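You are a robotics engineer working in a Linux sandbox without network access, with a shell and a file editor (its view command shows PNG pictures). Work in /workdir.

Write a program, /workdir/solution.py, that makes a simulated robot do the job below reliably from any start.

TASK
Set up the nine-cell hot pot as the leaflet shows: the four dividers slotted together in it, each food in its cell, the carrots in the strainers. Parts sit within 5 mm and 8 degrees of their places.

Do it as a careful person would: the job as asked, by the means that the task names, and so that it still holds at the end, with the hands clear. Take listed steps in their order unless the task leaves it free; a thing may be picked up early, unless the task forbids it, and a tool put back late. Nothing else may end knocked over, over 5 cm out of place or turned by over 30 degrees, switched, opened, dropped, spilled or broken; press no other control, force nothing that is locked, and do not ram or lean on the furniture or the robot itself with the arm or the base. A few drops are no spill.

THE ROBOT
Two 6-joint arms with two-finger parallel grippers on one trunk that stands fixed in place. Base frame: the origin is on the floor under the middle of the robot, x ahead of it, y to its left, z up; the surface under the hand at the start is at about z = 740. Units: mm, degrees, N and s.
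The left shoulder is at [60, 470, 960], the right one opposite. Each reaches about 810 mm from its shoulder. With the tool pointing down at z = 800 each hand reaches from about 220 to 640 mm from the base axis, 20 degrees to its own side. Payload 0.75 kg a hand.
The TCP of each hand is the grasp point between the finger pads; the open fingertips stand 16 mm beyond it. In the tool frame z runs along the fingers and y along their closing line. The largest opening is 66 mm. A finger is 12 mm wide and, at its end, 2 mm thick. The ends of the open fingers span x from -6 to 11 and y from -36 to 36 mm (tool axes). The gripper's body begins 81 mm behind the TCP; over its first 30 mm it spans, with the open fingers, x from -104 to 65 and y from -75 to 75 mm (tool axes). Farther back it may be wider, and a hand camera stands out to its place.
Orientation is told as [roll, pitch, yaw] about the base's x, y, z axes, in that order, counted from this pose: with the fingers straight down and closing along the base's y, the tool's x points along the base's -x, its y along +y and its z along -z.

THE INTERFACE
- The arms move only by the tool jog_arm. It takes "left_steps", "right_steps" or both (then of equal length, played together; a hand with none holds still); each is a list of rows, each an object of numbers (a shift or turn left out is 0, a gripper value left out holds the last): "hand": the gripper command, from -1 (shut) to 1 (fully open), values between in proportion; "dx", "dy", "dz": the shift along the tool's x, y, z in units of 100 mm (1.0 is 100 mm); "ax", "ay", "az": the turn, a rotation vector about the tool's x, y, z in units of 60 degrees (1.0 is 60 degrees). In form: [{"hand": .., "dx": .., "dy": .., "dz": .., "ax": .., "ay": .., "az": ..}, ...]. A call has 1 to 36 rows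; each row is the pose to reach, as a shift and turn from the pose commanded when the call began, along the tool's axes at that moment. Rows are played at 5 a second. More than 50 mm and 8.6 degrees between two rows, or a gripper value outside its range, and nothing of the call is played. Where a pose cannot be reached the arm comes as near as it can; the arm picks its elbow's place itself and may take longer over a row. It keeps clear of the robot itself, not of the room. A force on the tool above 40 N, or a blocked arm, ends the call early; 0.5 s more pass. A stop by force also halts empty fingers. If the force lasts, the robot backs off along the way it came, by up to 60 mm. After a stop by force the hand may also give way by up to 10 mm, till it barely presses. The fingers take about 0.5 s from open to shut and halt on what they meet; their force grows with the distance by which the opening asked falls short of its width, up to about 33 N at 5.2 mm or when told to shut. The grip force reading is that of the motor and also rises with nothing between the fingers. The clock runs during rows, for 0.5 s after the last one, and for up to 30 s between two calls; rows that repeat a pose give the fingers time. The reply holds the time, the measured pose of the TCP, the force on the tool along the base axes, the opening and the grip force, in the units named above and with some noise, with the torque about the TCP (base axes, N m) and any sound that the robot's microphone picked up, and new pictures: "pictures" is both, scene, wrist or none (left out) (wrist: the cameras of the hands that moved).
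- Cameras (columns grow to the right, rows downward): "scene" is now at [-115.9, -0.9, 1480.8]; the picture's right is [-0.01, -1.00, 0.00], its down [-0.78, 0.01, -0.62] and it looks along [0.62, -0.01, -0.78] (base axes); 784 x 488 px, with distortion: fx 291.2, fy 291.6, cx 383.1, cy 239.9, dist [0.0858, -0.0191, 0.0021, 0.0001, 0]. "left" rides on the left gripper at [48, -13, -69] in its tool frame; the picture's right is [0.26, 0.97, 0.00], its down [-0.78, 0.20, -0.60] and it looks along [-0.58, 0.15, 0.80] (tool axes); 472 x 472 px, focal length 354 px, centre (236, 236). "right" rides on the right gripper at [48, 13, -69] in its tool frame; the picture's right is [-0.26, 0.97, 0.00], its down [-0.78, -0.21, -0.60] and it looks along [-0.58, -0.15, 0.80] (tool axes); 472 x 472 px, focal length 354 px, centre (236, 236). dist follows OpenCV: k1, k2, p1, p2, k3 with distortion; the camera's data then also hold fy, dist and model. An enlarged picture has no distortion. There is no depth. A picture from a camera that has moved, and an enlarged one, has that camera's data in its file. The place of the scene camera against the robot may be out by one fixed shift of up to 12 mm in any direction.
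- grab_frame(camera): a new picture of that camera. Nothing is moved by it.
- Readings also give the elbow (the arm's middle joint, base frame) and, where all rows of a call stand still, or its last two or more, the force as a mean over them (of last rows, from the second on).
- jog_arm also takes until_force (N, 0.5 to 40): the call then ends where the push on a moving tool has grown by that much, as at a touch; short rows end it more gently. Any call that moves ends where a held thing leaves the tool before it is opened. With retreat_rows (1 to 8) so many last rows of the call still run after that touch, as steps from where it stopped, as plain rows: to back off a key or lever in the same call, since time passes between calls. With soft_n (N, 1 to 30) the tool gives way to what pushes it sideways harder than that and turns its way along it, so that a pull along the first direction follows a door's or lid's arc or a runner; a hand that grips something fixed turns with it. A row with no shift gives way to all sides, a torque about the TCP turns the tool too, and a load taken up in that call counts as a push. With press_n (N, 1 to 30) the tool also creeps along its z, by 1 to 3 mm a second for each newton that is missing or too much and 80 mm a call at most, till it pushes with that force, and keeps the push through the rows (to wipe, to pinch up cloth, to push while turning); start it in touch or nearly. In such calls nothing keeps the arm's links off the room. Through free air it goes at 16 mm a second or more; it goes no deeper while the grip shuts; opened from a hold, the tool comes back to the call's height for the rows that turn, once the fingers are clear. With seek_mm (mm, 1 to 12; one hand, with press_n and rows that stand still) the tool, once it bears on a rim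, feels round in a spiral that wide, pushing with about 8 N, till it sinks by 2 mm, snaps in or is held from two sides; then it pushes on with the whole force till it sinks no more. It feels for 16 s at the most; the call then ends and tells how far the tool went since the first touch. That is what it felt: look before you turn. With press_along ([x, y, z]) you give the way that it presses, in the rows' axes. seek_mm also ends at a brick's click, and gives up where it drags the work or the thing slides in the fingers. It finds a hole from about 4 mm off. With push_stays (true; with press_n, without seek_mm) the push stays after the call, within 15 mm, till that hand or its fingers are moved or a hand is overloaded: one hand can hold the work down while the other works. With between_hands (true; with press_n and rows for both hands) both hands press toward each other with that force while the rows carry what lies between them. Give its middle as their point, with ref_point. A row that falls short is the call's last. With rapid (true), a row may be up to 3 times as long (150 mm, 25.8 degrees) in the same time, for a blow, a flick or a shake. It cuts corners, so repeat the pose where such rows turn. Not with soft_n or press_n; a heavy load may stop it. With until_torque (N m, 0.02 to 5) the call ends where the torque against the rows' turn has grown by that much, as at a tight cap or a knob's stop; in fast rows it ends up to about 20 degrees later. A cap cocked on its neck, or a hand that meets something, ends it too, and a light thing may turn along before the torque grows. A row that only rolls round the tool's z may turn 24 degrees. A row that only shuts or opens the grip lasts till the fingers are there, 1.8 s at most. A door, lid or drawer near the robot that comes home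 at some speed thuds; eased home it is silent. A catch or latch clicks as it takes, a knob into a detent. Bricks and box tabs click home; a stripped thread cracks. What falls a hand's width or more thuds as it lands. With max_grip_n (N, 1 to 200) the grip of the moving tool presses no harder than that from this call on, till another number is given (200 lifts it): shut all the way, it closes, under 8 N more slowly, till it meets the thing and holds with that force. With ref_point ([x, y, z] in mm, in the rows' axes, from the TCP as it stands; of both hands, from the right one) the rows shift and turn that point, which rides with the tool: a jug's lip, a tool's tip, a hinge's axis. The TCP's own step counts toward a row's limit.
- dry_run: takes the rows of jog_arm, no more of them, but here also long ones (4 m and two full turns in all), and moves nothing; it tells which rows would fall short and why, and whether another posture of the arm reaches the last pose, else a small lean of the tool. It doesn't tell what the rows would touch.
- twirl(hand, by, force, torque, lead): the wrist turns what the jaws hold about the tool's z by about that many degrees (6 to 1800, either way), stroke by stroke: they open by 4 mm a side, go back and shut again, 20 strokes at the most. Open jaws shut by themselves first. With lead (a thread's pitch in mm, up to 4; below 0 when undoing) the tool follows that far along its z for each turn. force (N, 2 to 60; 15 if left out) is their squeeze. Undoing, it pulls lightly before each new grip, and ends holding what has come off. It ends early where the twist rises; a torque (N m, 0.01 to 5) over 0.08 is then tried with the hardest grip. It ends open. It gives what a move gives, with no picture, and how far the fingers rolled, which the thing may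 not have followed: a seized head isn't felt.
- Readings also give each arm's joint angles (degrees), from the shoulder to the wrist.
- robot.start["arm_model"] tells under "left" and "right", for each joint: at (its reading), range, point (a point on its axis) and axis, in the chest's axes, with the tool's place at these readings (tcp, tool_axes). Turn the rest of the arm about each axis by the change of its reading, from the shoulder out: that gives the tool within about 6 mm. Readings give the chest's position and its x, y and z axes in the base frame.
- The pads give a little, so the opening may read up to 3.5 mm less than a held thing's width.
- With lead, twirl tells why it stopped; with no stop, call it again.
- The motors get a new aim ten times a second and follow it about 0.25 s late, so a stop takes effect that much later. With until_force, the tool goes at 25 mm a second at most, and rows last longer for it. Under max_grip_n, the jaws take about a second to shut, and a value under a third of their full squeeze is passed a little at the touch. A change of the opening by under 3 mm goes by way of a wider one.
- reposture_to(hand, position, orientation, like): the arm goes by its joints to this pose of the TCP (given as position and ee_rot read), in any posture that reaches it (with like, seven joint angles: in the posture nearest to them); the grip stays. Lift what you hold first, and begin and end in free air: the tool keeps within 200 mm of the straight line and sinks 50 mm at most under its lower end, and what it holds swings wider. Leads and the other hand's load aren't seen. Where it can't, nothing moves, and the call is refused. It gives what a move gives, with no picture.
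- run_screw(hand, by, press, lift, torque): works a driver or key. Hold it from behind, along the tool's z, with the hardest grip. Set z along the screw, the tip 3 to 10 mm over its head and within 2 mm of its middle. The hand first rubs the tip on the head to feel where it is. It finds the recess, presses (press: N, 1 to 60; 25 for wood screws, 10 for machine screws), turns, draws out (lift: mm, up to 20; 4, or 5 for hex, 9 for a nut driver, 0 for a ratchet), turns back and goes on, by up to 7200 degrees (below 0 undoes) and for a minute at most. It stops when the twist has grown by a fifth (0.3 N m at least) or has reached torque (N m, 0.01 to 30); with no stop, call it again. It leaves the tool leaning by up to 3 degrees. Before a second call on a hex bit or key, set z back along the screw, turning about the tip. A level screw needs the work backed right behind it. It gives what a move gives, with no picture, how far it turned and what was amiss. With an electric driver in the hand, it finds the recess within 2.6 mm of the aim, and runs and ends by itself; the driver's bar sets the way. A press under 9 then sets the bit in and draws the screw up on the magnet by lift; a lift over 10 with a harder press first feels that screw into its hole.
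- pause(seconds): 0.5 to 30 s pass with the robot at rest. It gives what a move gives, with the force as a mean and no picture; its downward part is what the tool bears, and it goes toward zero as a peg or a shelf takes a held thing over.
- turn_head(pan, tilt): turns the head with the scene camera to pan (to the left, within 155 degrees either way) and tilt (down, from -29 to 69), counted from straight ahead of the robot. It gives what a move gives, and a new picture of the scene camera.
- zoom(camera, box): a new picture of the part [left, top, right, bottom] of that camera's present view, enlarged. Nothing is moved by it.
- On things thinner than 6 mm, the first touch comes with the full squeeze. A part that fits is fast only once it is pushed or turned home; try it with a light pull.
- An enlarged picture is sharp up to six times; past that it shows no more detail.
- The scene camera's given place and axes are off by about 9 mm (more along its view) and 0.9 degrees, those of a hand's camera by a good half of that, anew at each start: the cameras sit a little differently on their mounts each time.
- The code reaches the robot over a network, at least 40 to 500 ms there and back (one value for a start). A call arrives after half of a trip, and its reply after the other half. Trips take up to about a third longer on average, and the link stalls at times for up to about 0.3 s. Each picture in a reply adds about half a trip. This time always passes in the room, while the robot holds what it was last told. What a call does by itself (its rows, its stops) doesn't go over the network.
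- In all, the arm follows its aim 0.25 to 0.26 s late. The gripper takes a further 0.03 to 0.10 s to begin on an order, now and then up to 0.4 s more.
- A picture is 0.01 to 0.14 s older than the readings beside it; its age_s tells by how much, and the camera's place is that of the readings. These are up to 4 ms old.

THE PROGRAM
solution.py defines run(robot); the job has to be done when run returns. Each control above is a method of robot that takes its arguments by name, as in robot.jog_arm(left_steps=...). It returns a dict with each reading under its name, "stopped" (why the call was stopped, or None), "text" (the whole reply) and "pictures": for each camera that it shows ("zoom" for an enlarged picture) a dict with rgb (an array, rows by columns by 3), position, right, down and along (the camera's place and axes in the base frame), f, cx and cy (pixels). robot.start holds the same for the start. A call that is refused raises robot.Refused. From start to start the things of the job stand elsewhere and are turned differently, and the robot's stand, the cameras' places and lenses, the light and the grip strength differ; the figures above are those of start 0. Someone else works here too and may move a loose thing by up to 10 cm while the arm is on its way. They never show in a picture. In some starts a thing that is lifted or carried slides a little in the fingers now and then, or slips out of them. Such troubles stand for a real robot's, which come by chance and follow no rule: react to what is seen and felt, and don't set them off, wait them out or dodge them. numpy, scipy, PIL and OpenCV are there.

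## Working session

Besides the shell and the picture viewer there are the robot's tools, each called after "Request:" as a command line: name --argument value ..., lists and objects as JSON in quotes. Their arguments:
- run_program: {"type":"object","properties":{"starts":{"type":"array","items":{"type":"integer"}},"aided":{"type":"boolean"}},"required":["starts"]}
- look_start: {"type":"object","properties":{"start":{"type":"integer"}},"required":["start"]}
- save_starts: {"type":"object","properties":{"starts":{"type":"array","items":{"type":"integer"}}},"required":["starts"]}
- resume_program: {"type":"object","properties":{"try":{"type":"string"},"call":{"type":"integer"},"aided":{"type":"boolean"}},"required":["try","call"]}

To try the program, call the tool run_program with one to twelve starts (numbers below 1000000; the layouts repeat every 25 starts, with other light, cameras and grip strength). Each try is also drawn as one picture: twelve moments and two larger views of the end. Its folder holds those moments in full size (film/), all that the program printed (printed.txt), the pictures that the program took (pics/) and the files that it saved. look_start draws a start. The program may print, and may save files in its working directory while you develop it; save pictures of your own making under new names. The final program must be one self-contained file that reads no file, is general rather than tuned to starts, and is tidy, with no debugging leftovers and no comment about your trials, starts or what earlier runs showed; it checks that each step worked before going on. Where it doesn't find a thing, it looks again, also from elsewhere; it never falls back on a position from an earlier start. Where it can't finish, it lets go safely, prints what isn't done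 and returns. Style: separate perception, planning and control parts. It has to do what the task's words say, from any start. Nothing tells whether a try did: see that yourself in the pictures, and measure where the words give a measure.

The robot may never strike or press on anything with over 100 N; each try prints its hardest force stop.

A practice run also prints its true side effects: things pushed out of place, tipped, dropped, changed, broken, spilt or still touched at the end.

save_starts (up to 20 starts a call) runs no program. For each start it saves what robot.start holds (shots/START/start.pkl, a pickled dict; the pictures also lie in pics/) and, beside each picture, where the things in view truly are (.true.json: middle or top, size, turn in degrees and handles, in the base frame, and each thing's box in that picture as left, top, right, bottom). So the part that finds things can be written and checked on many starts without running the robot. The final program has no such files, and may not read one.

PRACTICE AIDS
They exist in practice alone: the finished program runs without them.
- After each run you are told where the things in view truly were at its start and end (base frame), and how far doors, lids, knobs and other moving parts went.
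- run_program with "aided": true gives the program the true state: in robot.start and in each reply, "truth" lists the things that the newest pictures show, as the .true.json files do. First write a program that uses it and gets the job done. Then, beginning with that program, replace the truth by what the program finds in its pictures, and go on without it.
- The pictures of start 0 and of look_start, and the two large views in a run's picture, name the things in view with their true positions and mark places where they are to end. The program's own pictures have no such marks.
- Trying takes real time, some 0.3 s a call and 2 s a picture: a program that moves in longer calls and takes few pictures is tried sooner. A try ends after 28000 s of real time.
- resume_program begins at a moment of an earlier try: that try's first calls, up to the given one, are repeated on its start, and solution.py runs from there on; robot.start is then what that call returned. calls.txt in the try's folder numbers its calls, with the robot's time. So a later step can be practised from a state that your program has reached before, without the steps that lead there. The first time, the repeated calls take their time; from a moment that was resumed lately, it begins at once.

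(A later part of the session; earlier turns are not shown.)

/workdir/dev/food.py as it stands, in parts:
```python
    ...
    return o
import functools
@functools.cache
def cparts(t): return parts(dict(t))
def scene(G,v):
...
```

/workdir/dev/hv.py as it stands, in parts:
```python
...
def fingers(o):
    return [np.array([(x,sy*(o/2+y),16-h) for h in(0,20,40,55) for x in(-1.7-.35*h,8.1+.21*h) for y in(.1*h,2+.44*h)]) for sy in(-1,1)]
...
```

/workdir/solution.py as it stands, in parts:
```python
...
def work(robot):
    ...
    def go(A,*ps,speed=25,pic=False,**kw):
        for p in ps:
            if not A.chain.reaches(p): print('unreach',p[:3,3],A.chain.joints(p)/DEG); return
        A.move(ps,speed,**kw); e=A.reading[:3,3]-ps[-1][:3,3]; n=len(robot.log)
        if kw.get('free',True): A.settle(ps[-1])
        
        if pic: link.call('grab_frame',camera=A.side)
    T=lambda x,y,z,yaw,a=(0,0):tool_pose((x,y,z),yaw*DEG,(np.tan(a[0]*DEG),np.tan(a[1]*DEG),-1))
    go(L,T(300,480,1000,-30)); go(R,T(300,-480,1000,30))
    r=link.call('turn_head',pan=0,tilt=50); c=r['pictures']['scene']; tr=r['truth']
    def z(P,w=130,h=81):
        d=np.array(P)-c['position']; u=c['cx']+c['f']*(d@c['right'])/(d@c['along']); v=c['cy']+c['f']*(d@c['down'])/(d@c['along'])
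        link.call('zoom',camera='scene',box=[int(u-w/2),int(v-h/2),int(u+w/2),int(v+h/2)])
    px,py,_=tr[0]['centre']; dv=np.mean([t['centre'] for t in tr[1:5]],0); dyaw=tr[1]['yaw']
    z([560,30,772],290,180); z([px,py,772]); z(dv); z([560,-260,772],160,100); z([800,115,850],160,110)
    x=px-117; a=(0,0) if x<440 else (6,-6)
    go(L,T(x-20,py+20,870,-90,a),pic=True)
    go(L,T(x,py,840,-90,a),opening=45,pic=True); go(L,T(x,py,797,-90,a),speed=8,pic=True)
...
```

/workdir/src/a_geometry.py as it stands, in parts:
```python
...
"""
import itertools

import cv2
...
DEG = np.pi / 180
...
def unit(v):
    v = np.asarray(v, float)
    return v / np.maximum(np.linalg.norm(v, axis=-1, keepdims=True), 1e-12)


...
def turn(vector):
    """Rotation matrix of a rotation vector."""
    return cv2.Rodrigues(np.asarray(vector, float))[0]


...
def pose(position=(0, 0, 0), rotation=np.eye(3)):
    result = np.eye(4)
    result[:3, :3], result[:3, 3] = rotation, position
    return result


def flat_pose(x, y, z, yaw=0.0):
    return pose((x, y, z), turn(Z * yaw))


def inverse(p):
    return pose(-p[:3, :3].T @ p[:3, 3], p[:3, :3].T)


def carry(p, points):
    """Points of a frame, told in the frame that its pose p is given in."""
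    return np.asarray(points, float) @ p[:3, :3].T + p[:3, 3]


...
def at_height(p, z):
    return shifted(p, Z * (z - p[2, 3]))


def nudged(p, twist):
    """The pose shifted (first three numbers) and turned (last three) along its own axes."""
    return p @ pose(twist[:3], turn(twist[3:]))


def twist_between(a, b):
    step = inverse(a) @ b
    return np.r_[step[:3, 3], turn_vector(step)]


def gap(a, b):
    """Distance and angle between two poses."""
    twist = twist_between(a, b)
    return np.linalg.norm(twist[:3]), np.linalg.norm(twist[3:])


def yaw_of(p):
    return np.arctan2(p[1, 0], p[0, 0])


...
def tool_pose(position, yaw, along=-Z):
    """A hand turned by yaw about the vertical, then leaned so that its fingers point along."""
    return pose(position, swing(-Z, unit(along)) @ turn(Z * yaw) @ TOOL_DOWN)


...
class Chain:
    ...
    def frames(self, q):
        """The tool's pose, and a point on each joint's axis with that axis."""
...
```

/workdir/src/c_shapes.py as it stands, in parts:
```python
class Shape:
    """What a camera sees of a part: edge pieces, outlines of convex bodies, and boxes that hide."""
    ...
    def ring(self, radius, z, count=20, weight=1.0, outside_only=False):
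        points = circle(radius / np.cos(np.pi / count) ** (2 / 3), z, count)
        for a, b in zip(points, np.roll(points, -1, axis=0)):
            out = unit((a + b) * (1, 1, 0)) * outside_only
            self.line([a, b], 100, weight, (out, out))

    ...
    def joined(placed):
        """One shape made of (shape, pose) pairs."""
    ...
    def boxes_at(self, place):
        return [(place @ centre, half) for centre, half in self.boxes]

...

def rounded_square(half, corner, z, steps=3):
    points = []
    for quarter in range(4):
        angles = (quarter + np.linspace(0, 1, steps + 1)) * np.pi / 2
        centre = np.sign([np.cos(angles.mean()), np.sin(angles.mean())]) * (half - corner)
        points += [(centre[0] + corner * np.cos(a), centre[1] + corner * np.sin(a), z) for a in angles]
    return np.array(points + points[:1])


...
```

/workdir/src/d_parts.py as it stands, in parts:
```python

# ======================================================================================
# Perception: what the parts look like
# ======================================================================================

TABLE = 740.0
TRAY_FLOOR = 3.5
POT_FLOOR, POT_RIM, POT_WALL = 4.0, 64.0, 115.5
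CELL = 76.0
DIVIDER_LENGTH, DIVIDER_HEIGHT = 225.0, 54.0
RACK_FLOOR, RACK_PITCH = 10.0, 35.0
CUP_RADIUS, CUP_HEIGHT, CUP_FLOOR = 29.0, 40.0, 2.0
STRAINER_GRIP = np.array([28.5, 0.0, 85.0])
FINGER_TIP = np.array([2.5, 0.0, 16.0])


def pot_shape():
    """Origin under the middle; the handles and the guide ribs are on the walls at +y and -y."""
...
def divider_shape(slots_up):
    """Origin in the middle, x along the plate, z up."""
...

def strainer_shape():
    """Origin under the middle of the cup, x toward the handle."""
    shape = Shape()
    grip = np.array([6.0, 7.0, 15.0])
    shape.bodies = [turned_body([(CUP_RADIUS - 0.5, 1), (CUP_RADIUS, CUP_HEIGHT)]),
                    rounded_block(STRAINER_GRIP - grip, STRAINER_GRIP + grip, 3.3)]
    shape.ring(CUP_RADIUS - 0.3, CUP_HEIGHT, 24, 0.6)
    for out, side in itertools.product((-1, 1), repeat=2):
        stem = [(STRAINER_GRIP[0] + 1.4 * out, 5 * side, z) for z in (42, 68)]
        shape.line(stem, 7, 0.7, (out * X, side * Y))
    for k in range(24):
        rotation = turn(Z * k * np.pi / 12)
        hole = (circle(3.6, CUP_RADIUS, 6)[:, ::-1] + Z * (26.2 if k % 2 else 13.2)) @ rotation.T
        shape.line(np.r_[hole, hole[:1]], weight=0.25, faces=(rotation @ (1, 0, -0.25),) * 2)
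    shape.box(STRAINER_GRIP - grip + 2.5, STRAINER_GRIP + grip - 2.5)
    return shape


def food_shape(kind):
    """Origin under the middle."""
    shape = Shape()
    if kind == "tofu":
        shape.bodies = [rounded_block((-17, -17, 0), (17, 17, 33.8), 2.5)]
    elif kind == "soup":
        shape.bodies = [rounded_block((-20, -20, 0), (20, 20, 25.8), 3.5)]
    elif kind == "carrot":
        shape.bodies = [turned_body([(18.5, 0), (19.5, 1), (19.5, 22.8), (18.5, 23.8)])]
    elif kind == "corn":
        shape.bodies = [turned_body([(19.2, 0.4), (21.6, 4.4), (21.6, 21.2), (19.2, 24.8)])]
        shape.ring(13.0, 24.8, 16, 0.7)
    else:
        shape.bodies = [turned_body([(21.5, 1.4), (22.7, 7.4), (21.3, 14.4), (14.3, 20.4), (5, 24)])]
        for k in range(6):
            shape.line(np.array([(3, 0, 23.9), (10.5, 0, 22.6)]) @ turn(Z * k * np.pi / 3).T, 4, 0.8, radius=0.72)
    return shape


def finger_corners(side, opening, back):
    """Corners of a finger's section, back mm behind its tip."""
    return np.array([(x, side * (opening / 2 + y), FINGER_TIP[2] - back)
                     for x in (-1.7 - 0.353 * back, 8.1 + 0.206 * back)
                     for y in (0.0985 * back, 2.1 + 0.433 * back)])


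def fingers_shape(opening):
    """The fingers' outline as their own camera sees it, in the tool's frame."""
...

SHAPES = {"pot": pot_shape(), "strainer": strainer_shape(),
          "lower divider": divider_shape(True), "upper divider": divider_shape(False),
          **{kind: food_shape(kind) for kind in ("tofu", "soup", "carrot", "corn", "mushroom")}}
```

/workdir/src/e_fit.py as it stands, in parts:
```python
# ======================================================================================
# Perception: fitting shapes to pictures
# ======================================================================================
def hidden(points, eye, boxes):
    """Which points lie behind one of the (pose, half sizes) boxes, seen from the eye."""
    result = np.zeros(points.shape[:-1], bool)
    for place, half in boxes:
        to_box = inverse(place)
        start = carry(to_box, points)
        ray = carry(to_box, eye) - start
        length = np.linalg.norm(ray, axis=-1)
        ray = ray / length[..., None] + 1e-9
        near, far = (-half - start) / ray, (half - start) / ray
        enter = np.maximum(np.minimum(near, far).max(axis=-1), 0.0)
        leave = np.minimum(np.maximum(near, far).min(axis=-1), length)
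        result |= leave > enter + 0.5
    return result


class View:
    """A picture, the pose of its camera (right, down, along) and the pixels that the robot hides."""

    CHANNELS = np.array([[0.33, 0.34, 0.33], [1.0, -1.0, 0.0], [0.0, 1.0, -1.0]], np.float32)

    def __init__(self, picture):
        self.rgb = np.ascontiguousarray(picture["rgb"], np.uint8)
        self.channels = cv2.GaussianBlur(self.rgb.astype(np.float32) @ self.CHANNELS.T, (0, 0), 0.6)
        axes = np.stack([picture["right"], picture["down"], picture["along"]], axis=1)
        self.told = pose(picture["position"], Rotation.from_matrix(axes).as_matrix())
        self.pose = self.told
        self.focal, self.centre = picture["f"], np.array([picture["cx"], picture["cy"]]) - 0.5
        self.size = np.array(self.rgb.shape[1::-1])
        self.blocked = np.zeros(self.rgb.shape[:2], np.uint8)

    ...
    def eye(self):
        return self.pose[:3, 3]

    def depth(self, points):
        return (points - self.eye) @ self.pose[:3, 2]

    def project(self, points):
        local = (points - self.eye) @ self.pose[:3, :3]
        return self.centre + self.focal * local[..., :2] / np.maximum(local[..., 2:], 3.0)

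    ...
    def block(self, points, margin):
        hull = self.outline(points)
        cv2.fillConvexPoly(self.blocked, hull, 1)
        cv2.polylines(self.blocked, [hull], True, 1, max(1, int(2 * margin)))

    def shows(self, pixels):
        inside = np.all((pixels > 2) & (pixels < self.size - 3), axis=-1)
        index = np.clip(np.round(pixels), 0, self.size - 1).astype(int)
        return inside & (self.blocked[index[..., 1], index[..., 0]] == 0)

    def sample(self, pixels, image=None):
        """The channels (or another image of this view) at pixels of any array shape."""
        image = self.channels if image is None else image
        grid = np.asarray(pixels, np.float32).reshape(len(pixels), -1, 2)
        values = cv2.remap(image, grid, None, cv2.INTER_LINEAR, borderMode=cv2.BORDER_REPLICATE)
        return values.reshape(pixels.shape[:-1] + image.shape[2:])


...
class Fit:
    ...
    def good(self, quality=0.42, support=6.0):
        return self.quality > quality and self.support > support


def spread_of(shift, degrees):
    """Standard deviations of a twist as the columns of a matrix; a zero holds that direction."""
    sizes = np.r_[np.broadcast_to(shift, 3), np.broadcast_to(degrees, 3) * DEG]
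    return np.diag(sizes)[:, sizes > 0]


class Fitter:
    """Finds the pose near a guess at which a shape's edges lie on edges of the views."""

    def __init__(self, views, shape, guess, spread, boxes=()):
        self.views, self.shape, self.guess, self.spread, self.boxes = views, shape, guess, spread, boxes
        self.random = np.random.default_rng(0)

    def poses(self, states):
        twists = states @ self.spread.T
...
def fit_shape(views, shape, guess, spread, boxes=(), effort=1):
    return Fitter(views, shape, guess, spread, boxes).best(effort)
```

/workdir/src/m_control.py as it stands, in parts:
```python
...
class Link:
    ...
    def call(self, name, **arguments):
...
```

View /workdir/pics/a.png

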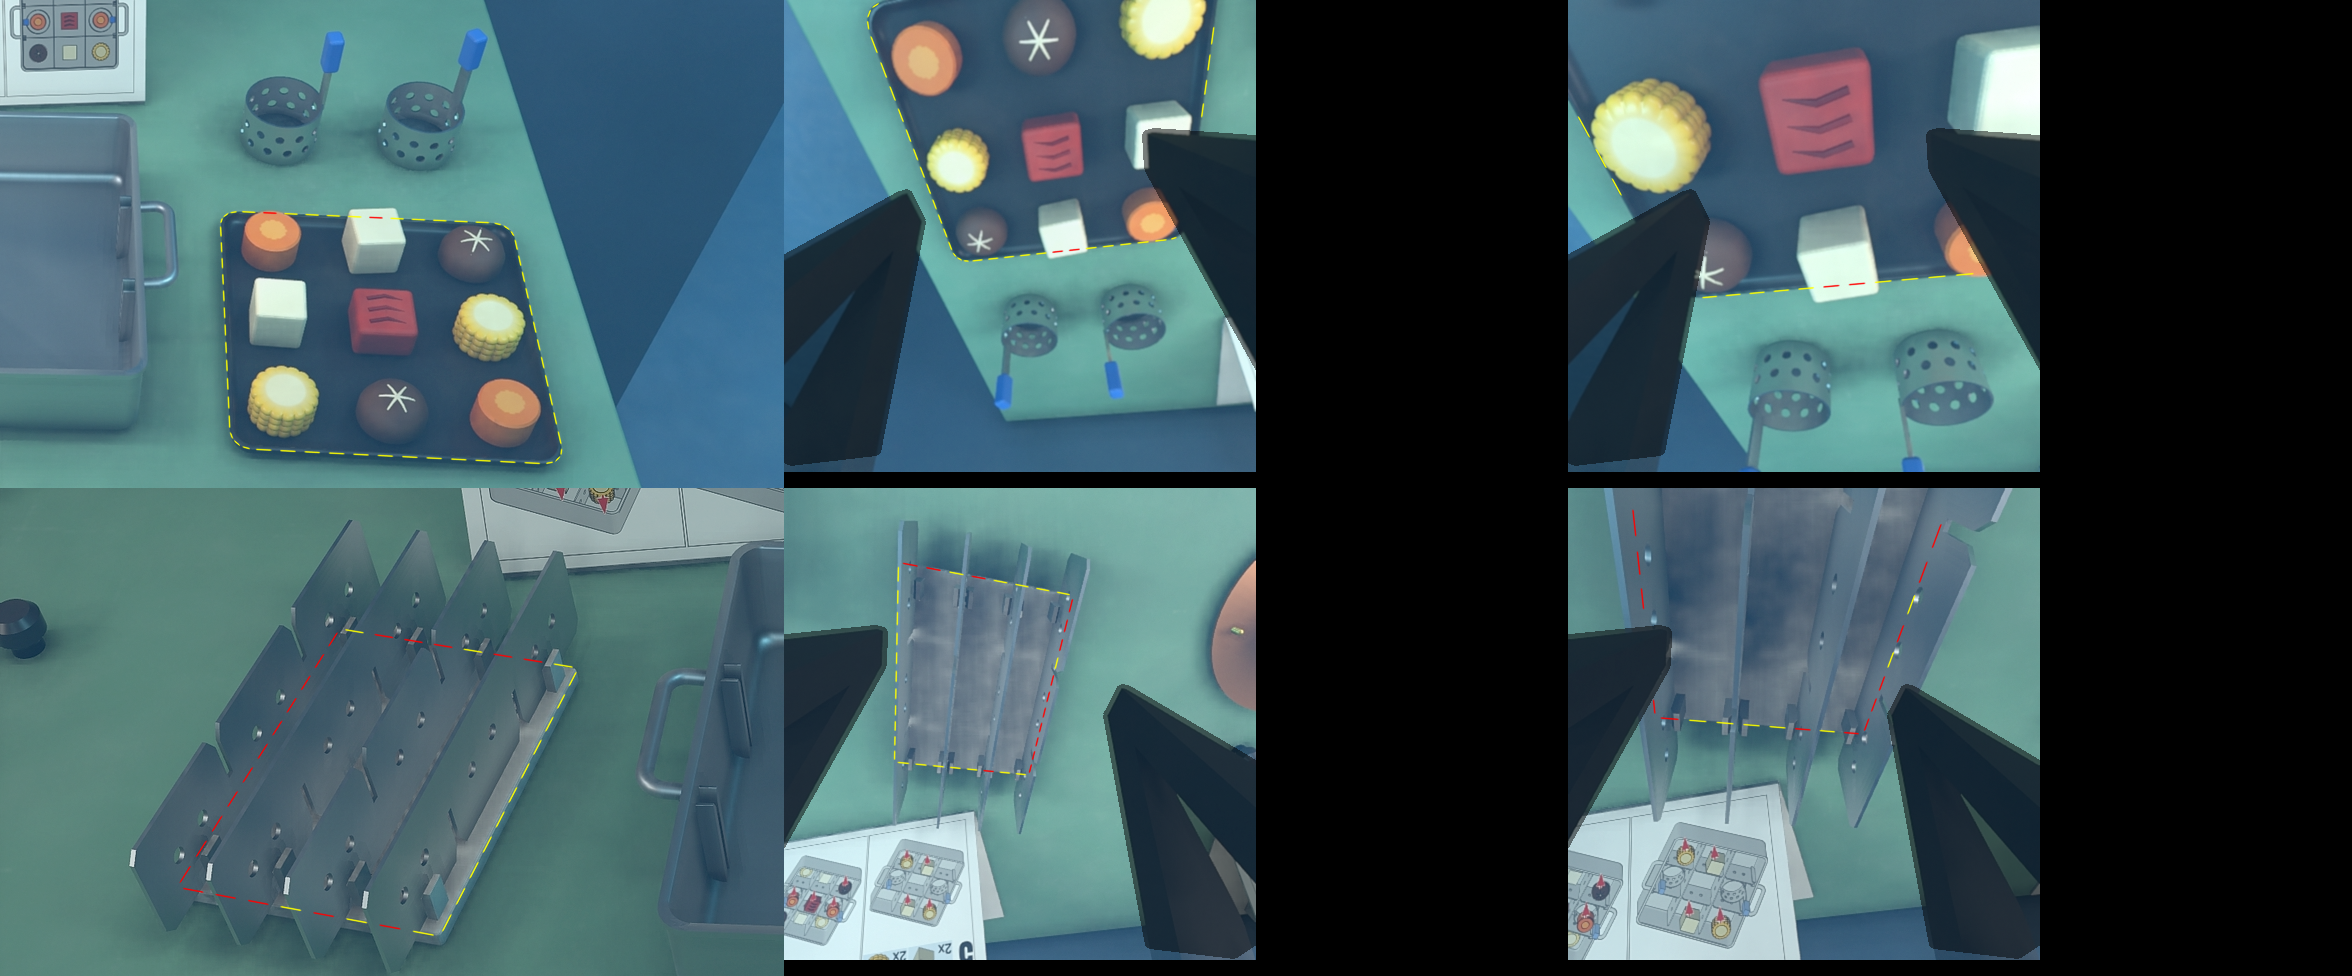

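```bash
cd /workdir && python - <<'E'
s=open('src/d_parts.py').read()
s=s.replace("TRAY_FLOOR = 3.5\n","TRAY_HALF, TRAY_FLOOR, TRAY_RIM = 105.0, 3.5, 9.2\n")
s=s.replace("RACK_FLOOR, RACK_PITCH = 10.0, 35.0\n","RACK_HALF, RACK_FLOOR, RACK_PITCH = np.array([85.0, 63.5]), 10.0, 35.0\n")
s=s.replace("FINGER_TIP = np.array([2.5, 0.0, 16.0])\n","""FINGER_TIP = np.array([2.8, 0.0, 16.0])
DIVIDERS = ("lower divider", "upper divider")
FOOD_SIZES = {"tofu": (34, 34), "soup": (40, 26), "carrot": (39, 24), "corn": (43, 25), "mushroom": (45, 24)}
ROUND_FOODS = ("carrot", "corn", "mushroom")
""")
s=s.replace("""    shape.box(STRAINER_GRIP - grip + 2.5, STRAINER_GRIP + grip - 2.5)
""","""    shape.box(STRAINER_GRIP - grip + 2.5, STRAINER_GRIP + grip - 2.5)
    for k in range(10):
        wall = flat_pose(0, 0, 0, k * np.pi / 5) @ pose((26.2, 0, 21))
        shape.boxes.append((wall, np.array([0.4, 8.5, 17.5])))
""")
s=s.replace("""(17, 17, 33.8), 2.5)]
""","""(17, 17, 33.8), 2.5)]
        shape.line(rectangle(16.3, 16.3, 33.1), 8, 0.3)
""").replace("""(20, 20, 25.8), 3.5)]
""","""(20, 20, 25.8), 3.5)]
        shape.line(rectangle(19, 19, 24.8), 9, 0.3)
""").replace("""(18.5, 23.8)])]
""","""(18.5, 23.8)])]
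        shape.ring(19.1, 23.5, 16, 0.4)
""")
s=s.replace("""radius=0.72)
    return shape
""","""radius=0.72)
    shape.box((-13, -13, 2), (13, 13, 15 if kind == "mushroom" else FOOD_SIZES[kind][1] - 2.5))
    return shape


def edge_shape(points):
    shape = Shape()
    shape.line(points)
    return shape
""")
a=s.index('SHAPES = {')
s=s[:a]+'''def hand_pieces(opening):
    """The convex pieces of a hand in the tool's frame, each as its 2 x 2 x 2 corners."""
    def section(side, back, half_width, inner, outer):
        return [[(FINGER_TIP[0] + x, side * (opening / 2 + y), FINGER_TIP[2] - back) for y in (inner, outer)]
                for x in (-half_width, half_width)]

    pieces = []
    for side in (-1, 1):
        tip, knuckle, root = section(side, 0, 5, 0, 2), section(side, 63, 24, 5, 29.5), section(side, 92, 29, 5, 29.5)
        pieces += [[tip, knuckle], [knuckle, root]]
    for spans in (((-35, 35), (-75, 75), (-111, -74)), ((35, 66), (-27, 27), (-100, -64)),
                  ((-104, -35), (-27, 27), (-145, -81)), ((-35, 35), (-38, 38), (-235, -111))):
        pieces.append(np.reshape(list(itertools.product(*spans)), (2, 2, 2, 3)))
    return np.array(pieces, float)


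SHAPES = {"pot": pot_shape(), "strainer": strainer_shape(),
          "tray": edge_shape(rounded_square(TRAY_HALF, 13, TRAY_RIM)),
          "rack": edge_shape(rectangle(*RACK_HALF, RACK_FLOOR - 0.9)),
          "lower divider": divider_shape(True), "upper divider": divider_shape(False),
          **{kind: food_shape(kind) for kind in FOOD_SIZES}}
'''
open('src/d_parts.py','w').write(s)
s=open('src/c_shapes.py').read()
s=s.replace('''def rounded_square(''','''def rectangle(x, y, z):
    return np.array([(x, y, z), (-x, y, z), (-x, -y, z), (x, -y, z), (x, y, z)])


def rounded_square(''')
s='''

# ======================================================================================
# Perception: shapes of the parts
# ======================================================================================
'''+s
open('src/c_shapes.py','w').write(s)
s=open('src/d_parts.py').read()
s=s.replace('''# ======================================================================================
# Perception: what the parts look like
# ======================================================================================

''','')
open('src/d_parts.py','w').write(s)
s=open('src/e_fit.py').read()
a=s.index('    result = np.zeros(points.shape[:-1], bool)'); b=s.index('class View')
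s=s[:a]+'''    rays = points.reshape(-1, 3) - eye
    length, rays = np.linalg.norm(rays, axis=1), unit(rays)
    result = np.zeros(len(rays), bool)
    for place, half in boxes:
        to_box = place[:3, 3] - eye
        near = np.flatnonzero(to_box @ to_box - (rays @ to_box) ** 2 < half @ half)
        middle, local = to_box @ place[:3, :3], rays[near] @ place[:3, :3] + 1e-9
        a, b = (middle - half) / local, (middle + half) / local
        enter = np.maximum(np.minimum(a, b).max(axis=1), 0.0)
        result[near] |= np.minimum(np.maximum(a, b).min(axis=1), length[near]) > enter + 0.5
    return result.reshape(points.shape[:-1])


'''+s[b:]
s=s.replace('''class Fitter:''','''def spread_about(pivot, place, spread):
    """A spread along the axes of the pose pivot, told along the axes of place."""
    seen = inverse(place) @ pivot
    rotation = seen[:3, :3]
    return np.block([[rotation, np.cross(np.eye(3), seen[:3, 3]) @ rotation], [0 * rotation, rotation]]) @ spread


class Fitter:''')
open('src/e_fit.py','w').write(s)
s=open('src/a_geometry.py').read()
s=s.replace("import itertools\n","import functools\nimport itertools\n")
open('src/a_geometry.py','w').write(s)
E
cat > src/f_find.py <<'E'


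# ======================================================================================
# Perception: first guesses from colour and outline
# ======================================================================================

WORK_AREA = np.array([[160.0, -420.0], [820.0, 500.0]])


def colour_mask(view, kind):
    """The pixels that have the colour of a food or of a strainer's grip, judged against the green table."""
    rgb = cv2.GaussianBlur(view.rgb.astype(np.float32), (0, 0), 1.0) + 1
    red, green, blue = np.moveaxis(rgb, 2, 0)
    table = (red < 0.72 * green) & (blue < 1.04 * green) & (blue > 0.78 * green)
    if table.mean() > 0.05:
        red, green, blue = np.moveaxis(rgb * (80, 145, 134) / np.median(rgb[table], axis=0), 2, 0)
    red, blue = red / green, blue / green
    mask = {"strainer": (blue > 1.6) & (red < 0.6) & (blue * green > 115),
            "carrot": (red > 1.2) & (blue < 0.96),
            "soup": (red > 1.3) & (blue > 0.96),
            "corn": (red > 0.8) & (red < 1.2) & (blue < 0.8),
            "tofu": (red > 0.7) & (red < 1.1) & (blue > 0.82) & (blue < 1.08) & (green > 125),
            "mushroom": (red > 0.76) & (red < 1.3) & (blue > 0.9) & (blue < 1.4) & (green < 115)}[kind]
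    return (mask & (view.blocked == 0)).astype(np.float32)


class TopView:
    """The work area as if seen from straight above, true for whatever lies at one height."""

    STEP = 2.0

    def __init__(self, view, level):
        xs, ys = (np.arange(low, high, self.STEP) for low, high in WORK_AREA.T)
        self.points = np.stack(np.meshgrid(xs, ys, [level], indexing="ij"), axis=-1)[:, :, 0]
        self.view, self.pixels = view, view.project(self.points)
        self.shown = view.shows(self.pixels)

    def peaks(self, score, apart, count):
        tops = np.argwhere((score == ndimage.maximum_filter(score, int(apart / self.STEP) * 2 + 1)) & (score > 0))
        return [tuple(top) for top in tops[np.argsort(-score[tuple(tops.T)])[:count]]]

    def blobs(self, mask, radius, count):
        """Middles of the patches of a mask that have about this radius, clearest first."""
        flat = self.view.sample(self.pixels, mask) * self.shown
        inner, outer = (cv2.GaussianBlur(flat, (0, 0), share * radius / self.STEP) for share in (0.65, 1.4))
        return [self.points[top] for top in self.peaks(inner - outer - 0.07, radius, count)]

    def outlines(self, lines, yaws, count):
        """(x, y, yaw) at which lines along a part's x and y lie best on edges, clearest first."""
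        slopes = np.stack(np.gradient(self.view.sample(self.pixels), axis=(0, 1)), axis=-1)
        reach = int(np.linalg.norm(lines, axis=-1).max() / self.STEP) + 2
        best, best_yaw = np.zeros(self.shown.shape), np.zeros(self.shown.shape)
        for yaw in yaws:
            axes = turn(Z * yaw)[:2, :2].astype(np.float32)
            rises = [np.linalg.norm(slopes @ axis, axis=2) * self.shown for axis in axes.T]
            score = 0
            for k in (0, 1):
                stencil = np.zeros((2 * reach + 1,) * 2, np.float32)
                for line in lines[lines[:, 0, k] == lines[:, 1, k]]:
                    cv2.line(stencil, *np.round(line @ axes.T / self.STEP + reach).astype(int)[:, ::-1].tolist(), 1)
                edge = np.maximum(rises[k] - 2 * rises[1 - k], 0)
                edge = cv2.blur(cv2.dilate(edge / (edge + 4), np.ones((3, 3))), (3, 3))
                score = score + cv2.filter2D(edge, -1, stencil, borderType=cv2.BORDER_CONSTANT)
            best_yaw[score > best] = yaw
            best = np.maximum(best, score)
        return [(*self.points[top][:2], best_yaw[top]) for top in self.peaks(best, 14, count)]


def sides_of(x, y):
    corners = rectangle(x, y, 0)[:, :2]
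    return np.stack([corners[:-1], corners[1:]], axis=1)


def coloured_share(view, kind, place, boxes):
    """How much of what should show of a part's coloured body has its colour."""
    body = carry(place, SHAPES[kind].bodies[-1])
    points = body * 0.85 + body.mean(axis=0) * 0.15
    pixels = view.project(points[~hidden(points, view.eye, boxes)])
    pixels = pixels[view.shows(pixels)]
    return view.sample(pixels, colour_mask(view, kind)).mean() if len(pixels) else 0.0
E
cat > src/g_calibration.py <<'E'


# ======================================================================================
# Perception: where the cameras and the hands truly are
# ======================================================================================

SCENE_CAMERA_SPREAD = spread_of((7, 7, 13), 0.65)


def find_mount(view, reading, opening):
    """The pose of a hand's camera in the tool's frame, from how it sees its fingers."""
    view.pose = inverse(reading) @ view.told
    spread = spread_about(view.pose, np.eye(4), spread_of((3.5, 3.5, 8), 0.3))
    fit = fit_shape([view], fingers_shape(opening), np.eye(4), spread, effort=6)
    return inverse(fit.pose) @ view.pose, fit


def levelling(camera, seen):
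    """The likeliest error of the camera's pose, given that the thing seen stands flat on the table."""
    def flaws(state):
        place = nudged(camera, SCENE_CAMERA_SPREAD @ state) @ inverse(camera) @ seen
        return np.array([place[2, 3] - TABLE, place[0, 2], place[1, 2]])

    state = np.zeros(6)
    for _ in range(3):
        slope = np.array([flaws(state + 1e-3 * step) - flaws(state) for step in np.eye(6)]).T / 1e-3
        state = state - np.linalg.pinv(slope) @ flaws(state)
    return nudged(np.eye(4), SCENE_CAMERA_SPREAD @ state)


class Calibration:
    """Maps an arm's readings to its true pose: joint offsets, and small twists at base and tool."""

    SPREAD = np.repeat([2.2 * DEG, 12, 0.6 * DEG, 0.4, 0.3 * DEG], [6, 3, 3, 3, 3])
    LOCAL = spread_of(0.7, 0.25) ** 2
    PIVOT = np.array([400.0, 0.0, 800.0])

    def __init__(self, chain):
        self.chain = chain
        self.values, self.covariance = np.zeros(18), np.diag(self.SPREAD**2)
        self.leftover, self.leftover_at = np.zeros(6), np.eye(4)
        side = np.sign(chain.shoulder[1])
        usual = [tool_pose((x, side * y, 850), 0) for x, y in ((300, 0), (300, 300), (450, 100), (550, 300))]
        self.sightings = [(place, place, spread_of(9, 10) ** 2) for place in usual]
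        self.solve()

    def ends(self):
        base = pose(self.PIVOT + self.values[6:9], turn(self.values[9:12])) @ pose(-self.PIVOT)
        return base, nudged(np.eye(4), self.values[12:])

    def modelled(self, reading):
        base, tool = self.ends()
        return base @ self.chain.tool(self.chain.joints(reading) + self.values[:6]) @ tool

    def local(self, place):
        """What the model missed at the newest sighting; it fades with the distance from there."""
        distance, angle = gap(place, self.leftover_at)
        return self.leftover * np.exp(-(distance / 130) ** 2 - (angle / (35 * DEG)) ** 2)

    def true_pose(self, reading):
        place = self.modelled(reading)
        return nudged(place, self.local(place))

    def reading_for(self, place):
        base, tool = self.ends()
        bare = inverse(base) @ nudged(place, -self.local(place)) @ inverse(tool)
        return self.chain.tool(self.chain.joints(bare) - self.values[:6])

    def slope(self, reading):
        tool, points, axes = self.chain.frames(self.chain.joints(reading) + self.values[:6])
        shifts = np.r_[np.cross(axes, tool[:3, 3] - points), np.eye(3), np.cross(np.eye(3), tool[:3, 3] - self.PIVOT)]
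        turns = np.r_[axes, np.zeros((3, 3)), np.eye(3)]
        return np.r_[np.c_[shifts @ tool[:3, :3], turns @ tool[:3, :3]], np.eye(6)].T

    def spread(self, reading):
        slope = self.slope(reading)
        return np.linalg.cholesky(slope @ self.covariance @ slope.T + 2 * self.LOCAL)

    def solve(self):
        for rounds in range(4):
            stiffness, pull = np.diag(self.SPREAD**-2), -self.values / self.SPREAD**2
            for reading, seen, noise in self.sightings:
                miss, slope = twist_between(self.modelled(reading), seen), self.slope(reading)
                weight = np.linalg.inv(noise + self.LOCAL)
                weight /= 1 + (rounds > 0) * miss @ weight @ miss / 20
                stiffness += slope.T @ weight @ slope
                pull += slope.T @ weight @ miss
            self.covariance = np.linalg.inv(stiffness)
            self.values += self.covariance @ pull

    def learn(self, reading, seen, information):
        noise = np.linalg.inv(information + np.linalg.inv(spread_of(30, 20) ** 2))
        self.sightings.append((reading, seen, noise))
        self.solve()
        self.leftover_at = self.modelled(reading)
        self.leftover = self.LOCAL @ np.linalg.solve(self.LOCAL + noise, twist_between(self.leftover_at, seen))
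E
cat > src/h_world.py <<'E'


# ======================================================================================
# Perception: what is known of the table
# ======================================================================================


class Thing:
    """A part with its pose (None while it is lost), and the arm that holds it."""

    def __init__(self, kind):
        self.kind, self.pose, self.holder = kind, None, None

    @property
    def shape(self):
        return SHAPES[self.kind]

    @property
    def position(self):
        return self.pose[:3, 3]

    def covers(self, point, half):
        return self.pose is not None and np.all(np.abs(carry(inverse(self.pose), point)[:2]) < half)

    def corners(self, place=None):
        """Corners of the box around it, at its own pose or at another."""
        points = np.concatenate([self.shape.ends.reshape(-1, 3)] + self.shape.bodies)
        box = list(itertools.product(*zip(points.min(axis=0), points.max(axis=0))))
        return carry(self.pose if place is None else place, box)


class World:
    def __init__(self, kinds):
        self.pot, self.tray, self.rack = Thing("pot"), Thing("tray"), Thing("rack")
        self.parts = [Thing(kind) for kind in kinds]

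    def standing(self, without=()):
        """The things that have been found and are in no hand."""
        return [thing for thing in [self.pot, self.tray, self.rack] + self.parts
                if thing.pose is not None and thing.holder is None and thing not in without]

    def with_contents(self, thing):
        """The thing, and what stands in it."""
        half = {"pot": POT_WALL, "tray": TRAY_HALF, "rack": RACK_HALF}.get(thing.kind, 0)
        return [thing] + [part for part in self.standing() if part in self.parts and thing.covers(part.position, half)]

    def move(self, thing, place):
        step = place @ inverse(thing.pose)
        for moved in self.with_contents(thing):
            moved.pose = step @ moved.pose

    def boxes(self, without=()):
        return [box for thing in self.standing(without) for box in thing.shape.boxes_at(thing.pose)]

    def floor(self, point, kind):
        """The height on which a part of this kind stands at that point."""
        for thing in self.standing():
            if thing.kind == "strainer" and kind in FOOD_SIZES and thing.covers(point, 15):
                return thing.position[2] + CUP_FLOOR
        for thing, half, height in ((self.pot, POT_WALL, POT_FLOOR), (self.tray, TRAY_HALF, TRAY_FLOOR),
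                                    (self.rack, RACK_HALF, RACK_FLOOR)):
            if thing.covers(point, half):
                return TABLE + height
        return TABLE


def shape_of(things, frame):
    """The things as one shape in the given frame."""
    return Shape.joined([(thing.shape, inverse(frame) @ thing.pose) for thing in things])


def rack_slots(rack):
    return [rack @ pose((0, (1.5 - k) * RACK_PITCH, RACK_FLOOR + DIVIDER_HEIGHT / 2)) for k in range(4)]
E
cat > src/i_sight.py <<'E'


# ======================================================================================
# Perception: looking
# ======================================================================================


class Sight:
    """Takes pictures and keeps the world and the arms' calibration up to date. It moves no arm."""

    def __init__(self, link, arms, world):
        self.link, self.arms, self.world = link, arms, world
        self.scene_camera = link.readings["pictures"]["scene"]
        self.scene_error = None
        self.recent = []

    def aim_head(self):
        self.scene_camera = self.link.call("turn_head", pan=0, tilt=50)["pictures"]["scene"]

    def hide_arms(self, view, own=None):
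        for arm in self.arms:
            tool = arm.pose
            if arm is own:
                for side in (-1, 1):
                    finger = np.concatenate([finger_corners(side, arm.opening, back) for back in (0, 55)])
                    view.block(carry(tool, finger), 4)
                    view.block(carry(tool, np.r_[finger[4:] + 12 * Z, finger[4:] + (0, 40 * side, 12)]), 4)
                continue
            cube = np.array(list(itertools.product((-38, 38), repeat=3)))
            joints = arm.chain.frames(arm.chain.joints(tool))[1][1:4]
            links = [np.r_[a + cube, b + cube] for a, b in zip(joints, joints[1:])]
            for piece in list(carry(tool, hand_pieces(arm.opening)).reshape(-1, 8, 3)) + links:
                if view.depth(piece).min() > 10:
                    view.block(piece, 3 * view.focal / view.depth(piece).mean())

    def scene_view(self, points):
        """An enlarged picture of the scene camera that shows the points."""
        camera = self.scene_camera
        local = (points - camera["position"]) @ np.array([camera["right"], camera["down"], camera["along"]]).T
        lens = np.array([[camera["f"], 0, camera["cx"]], [0, camera.get("fy", camera["f"]), camera["cy"]], [0, 0, 1]])
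        distortion = np.array(camera.get("dist", np.zeros(5)), float)
        pixels = cv2.projectPoints(local, np.zeros(3), np.zeros(3), lens, distortion)[0][:, 0]
        size = np.array(camera["rgb"].shape[1::-1])
        half = size * np.clip(((np.ptp(pixels, axis=0) + 24) / size).max(), 1 / 6, 1) / 2
        middle = np.clip((pixels.min(axis=0) + pixels.max(axis=0)) / 2, half, size - half)
        box = np.round(np.r_[middle - half, middle + half]).astype(int).tolist()
        view = View(self.link.call("zoom", camera="scene", box=box)["pictures"]["zoom"])
        if self.scene_error is not None:
            view.pose = view.told @ self.scene_error
        self.hide_arms(view)
        return view

    def view_of(self, points):
        """Like scene_view, but a close picture taken since the last move serves again."""
        self.recent = [(time, view) for time, view in self.recent if time == self.link.moves]
        for _, view in self.recent:
            pixels = view.project(points)
            if np.all((pixels > 4) & (pixels < view.size - 4)):
                return view
        self.recent.append((self.link.moves, self.scene_view(points)))
        return self.recent[-1][1]

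    def picture(self, arm):
        return View(self.link.call("grab_frame", camera=arm.side)["pictures"][arm.side])

    def find_camera(self, arm):
        """Measures where a hand's camera sits; tells whether the fingers showed clearly."""
        arm.mount, fit = find_mount(self.picture(arm), arm.reading, arm.opening)
        note("mount", arm.side, fit)
        return fit.good(0.7, 20)

    def hand_view(self, arm):
        view = self.picture(arm)
        view.pose = arm.pose @ arm.mount
        self.hide_arms(view, own=arm)
        return view

    def bearings(self, arm, without=()):
        """A hand's picture, and whether the things around were where they should be and told its pose."""
        view, tool = self.hand_view(arm), arm.pose
        unhidden = view.blocked.copy()
        for thing in self.world.parts:
            if thing.holder:
                view.block(thing.corners(thing.holder.held_pose), 6)
        spread = arm.calibration.spread(arm.reading)
        effort = 4 if np.linalg.norm(spread[3:]) > 1.5 * DEG else 1
        fit = fit_shape([view], shape_of(self.world.standing(without), tool), tool, spread, effort=effort)
        view.blocked = unhidden
        note("bearings", arm.side, fit, twist_between(fit.pose, tool))
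        trusted = fit.good(0.48, 8) and np.linalg.norm(fit.state) < 6
        if trusted:
            arm.calibration.learn(arm.reading, tool @ inverse(fit.pose) @ tool, fit.information)
            view.pose = arm.pose @ arm.mount
        return view, trusted

    def fit_thing(self, thing, views, guess, spread, effort=1):
        return fit_shape(views, thing.shape, guess, spread, self.world.boxes([thing]), effort)

    def fit_standing(self, thing, view, guess, reach, degrees, effort=1):
        """Fits a part that may have slid and turned on its floor; None if it isn't there."""
        lean = 1.2 * (thing.kind in DIVIDERS)
        degrees *= {"corn": 0, "carrot": 0, "mushroom": 2}.get(thing.kind, 0.25 if lean else 1)
        foot = flat_pose(*guess[:2, 3], thing.corners(guess)[:, 2].min(), yaw_of(guess))
        spread = spread_about(foot, guess, spread_of((reach, reach, lean), (lean, lean / 3, degrees)))
        fit = self.fit_thing(thing, [view], guess, spread, effort)
        share = coloured_share(view, thing.kind, fit.pose, self.world.boxes([thing])) if thing.shape.bodies else 1
        note("standing", thing.kind, fit, share, twist_between(guess, fit.pose))
        return fit if fit.good(0.36, 4) and share > 0.25 else None

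    def confirm(self, thing, view, reach=2.0):
        """Updates a part that is still about where it was; tells whether it is."""
        fit = self.fit_standing(thing, view, thing.pose, reach, 1.5 * reach)
        if fit:
            thing.pose = fit.pose
        return fit is not None

    def confirm_vessel(self, vessel, reach=3.0):
        """The same for the pot, tray or rack, together with what is in it."""
        group = self.world.with_contents(vessel)
        view = self.view_of(np.concatenate([thing.corners() for thing in group]))
        shown = [vessel] if vessel is self.world.pot else group
        fit = fit_shape([view], shape_of(shown, vessel.pose), vessel.pose,
                        spread_of((reach, reach, 0), (0, 0, reach / 3)), self.world.boxes(shown), effort=2)
        note("vessel", vessel.kind, fit, twist_between(vessel.pose, fit.pose))
        if fit.good(0.45, 12):
            self.world.move(vessel, fit.pose)
        return fit.good(0.45, 12)

    def wide_view(self):
        return self.scene_view(np.array(list(itertools.product((230, WORK_AREA[1, 0]), WORK_AREA[:, 1], (740, 800)))))

    def search_vessel(self, wide, shape, lines, level, yaws, without):
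        spread = spread_of((7, 5, 0), (0, 0, 1.5))
        fits = []
        for x, y, yaw in TopView(wide, TABLE + level).outlines(lines, yaws, 5):
            guess = flat_pose(x, y, TABLE, yaw)
            unlevelled = spread_about(wide.pose, guess, SCENE_CAMERA_SPREAD)
            fits.append(fit_shape([wide], shape, guess, unlevelled if self.scene_error is None else spread,
                                  self.world.boxes(without), effort=2))
        note("search", *fits)
        return max(fits, key=lambda fit: fit.score)

    def search_pot(self, wide):
        pot = self.world.pot
        group = self.world.with_contents(pot)
        fit = self.search_vessel(wide, pot.shape, sides_of(117, 117), POT_RIM, np.arange(-45, 45, 2) * DEG, group)
        if not fit.good(0.45, 25):
            return False
        if pot.pose is None:
            view = self.scene_view(pot.corners(fit.pose))
            seen = self.fit_thing(pot, [view], fit.pose, spread_of(4, 1), effort=3).pose
            self.scene_error = levelling(view.told, seen)
            wide.pose = wide.told @ self.scene_error
            pot.pose = view.told @ self.scene_error @ inverse(view.told) @ seen
        else:
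            self.world.move(pot, fit.pose)
        return self.confirm_vessel(pot)

    def search_tray(self, wide):
        tray = self.world.tray
        fit = self.search_vessel(wide, tray.shape, sides_of(TRAY_HALF, TRAY_HALF), TRAY_RIM,
                                 np.arange(-45, 45, 2) * DEG, self.world.with_contents(tray))
        if fit.good(0.45, 15):
            if tray.pose is not None:
                self.world.move(tray, fit.pose)
            tray.pose = fit.pose
        return fit.good(0.45, 15) and self.confirm_vessel(tray)

    def search_rack(self, wide):
        rack = self.world.rack
        group = self.world.with_contents(rack)
        slots = rack_slots(np.eye(4)) if rack.pose is None else [inverse(rack.pose) @ part.pose for part in group[1:]]
        if not slots:
            return False
        shape = Shape.joined([(rack.shape, np.eye(4))] + [(SHAPES["upper divider"], slot) for slot in slots])
        lines = np.array([[(end * DIVIDER_LENGTH / 2, slot[1, 3]) for end in (-1, 1)] for slot in slots])
        fit = self.search_vessel(wide, shape, lines, RACK_FLOOR + DIVIDER_HEIGHT, np.arange(-60, 60, 2) * DEG, group)
        if fit.good(0.4, 20):
            if rack.pose is not None:
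                self.world.move(rack, fit.pose)
            rack.pose = fit.pose
        return fit.good(0.4, 20)

    def is_taken(self, place, reach):
        """Whether a part that has been found stands there already."""
        return any(np.linalg.norm(part.position[:2] - place[:2, 3]) < reach
                   for part in self.world.standing() if part in self.world.parts)

    def search_divider(self, thing, places):
        other = Thing(DIVIDERS[1 - DIVIDERS.index(thing.kind)])
        for place in places:
            if not self.is_taken(place, 15):
                view = self.view_of(thing.corners(place))
                fit, flipped = (self.fit_standing(part, view, place, 2, 2, 2) for part in (thing, other))
                if fit and not (flipped and flipped.score > fit.score):
                    return fit.pose
        return None

    def search_coloured(self, thing, wide):
        strainer = thing.kind == "strainer"
        middle = STRAINER_GRIP if strainer else Z * FOOD_SIZES[thing.kind][1] * 0.6
        top = TopView(wide, TABLE + TRAY_FLOOR + middle[2])
        tray_yaw = 0 if self.world.tray.pose is None else yaw_of(self.world.tray.pose)
        yaws = np.arange(0, 360, 20) if strainer else (0,) if thing.kind in ROUND_FOODS else (0, 30, -30)
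        for spot in top.blobs(colour_mask(wide, thing.kind), 12 if strainer else 22, 6):
            guesses = [flat_pose(*spot, tray_yaw + yaw * DEG) @ pose(-middle) for yaw in yaws]
            guesses = [at_height(guess, self.world.floor(guess[:3, 3], thing.kind)) for guess in guesses]
            if any(part.kind in FOOD_SIZES and not strainer and np.linalg.norm(part.position[:2] - spot[:2]) < 25
                   or part.kind == thing.kind and np.linalg.norm(carry(part.pose, middle) - spot) < 20
                   for part in self.world.standing()):
                continue
            view = self.view_of(np.concatenate([thing.corners(guess) for guess in guesses]))
            fits = [fit for guess in guesses if (fit := self.fit_standing(thing, view, guess, 4, 8, 2))]
            if fits:
                return max(fits, key=lambda fit: fit.score).pose
        return None

    def survey(self, divider_seats=()):
        """Finds everything that is in no hand: where it was or else anywhere. Returns what is missing."""
        world = self.world
        wide = functools.cache(self.wide_view)
        missing = []
        for vessel, search in ((world.pot, self.search_pot), (world.tray, self.search_tray), (world.rack, self.search_rack)):
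            if not (vessel.pose is not None and self.confirm_vessel(vessel)) and not search(wide()):
                missing.append(vessel)
        if world.pot in missing:
            return missing
        free = [part for part in world.parts if part.holder is None]
        lost = [part for part in free if part.pose is None or not self.confirm(part, self.view_of(part.corners()))]
        for part in lost:
            part.pose = None
        for part in lost:
            if part.kind in DIVIDERS:
                slots = [] if world.rack.pose is None else rack_slots(world.rack.pose)
                part.pose = self.search_divider(part, slots[::-1] + [world.pot.pose @ seat for seat in divider_seats])
            else:
                part.pose = self.search_coloured(part, wide())
        return [part for part in lost if part.pose is None]
E
python - <<'E'
s=open('/workdir/src/d_parts.py').read()
s=s.replace("turn(Z * k * np.pi / 3).T, 4, 0.8","turn(Z * (k + 0.5) * np.pi / 3).T, 4, 0.8")
open('/workdir/src/d_parts.py','w').write(s)
E
```

```text
(no output)
```

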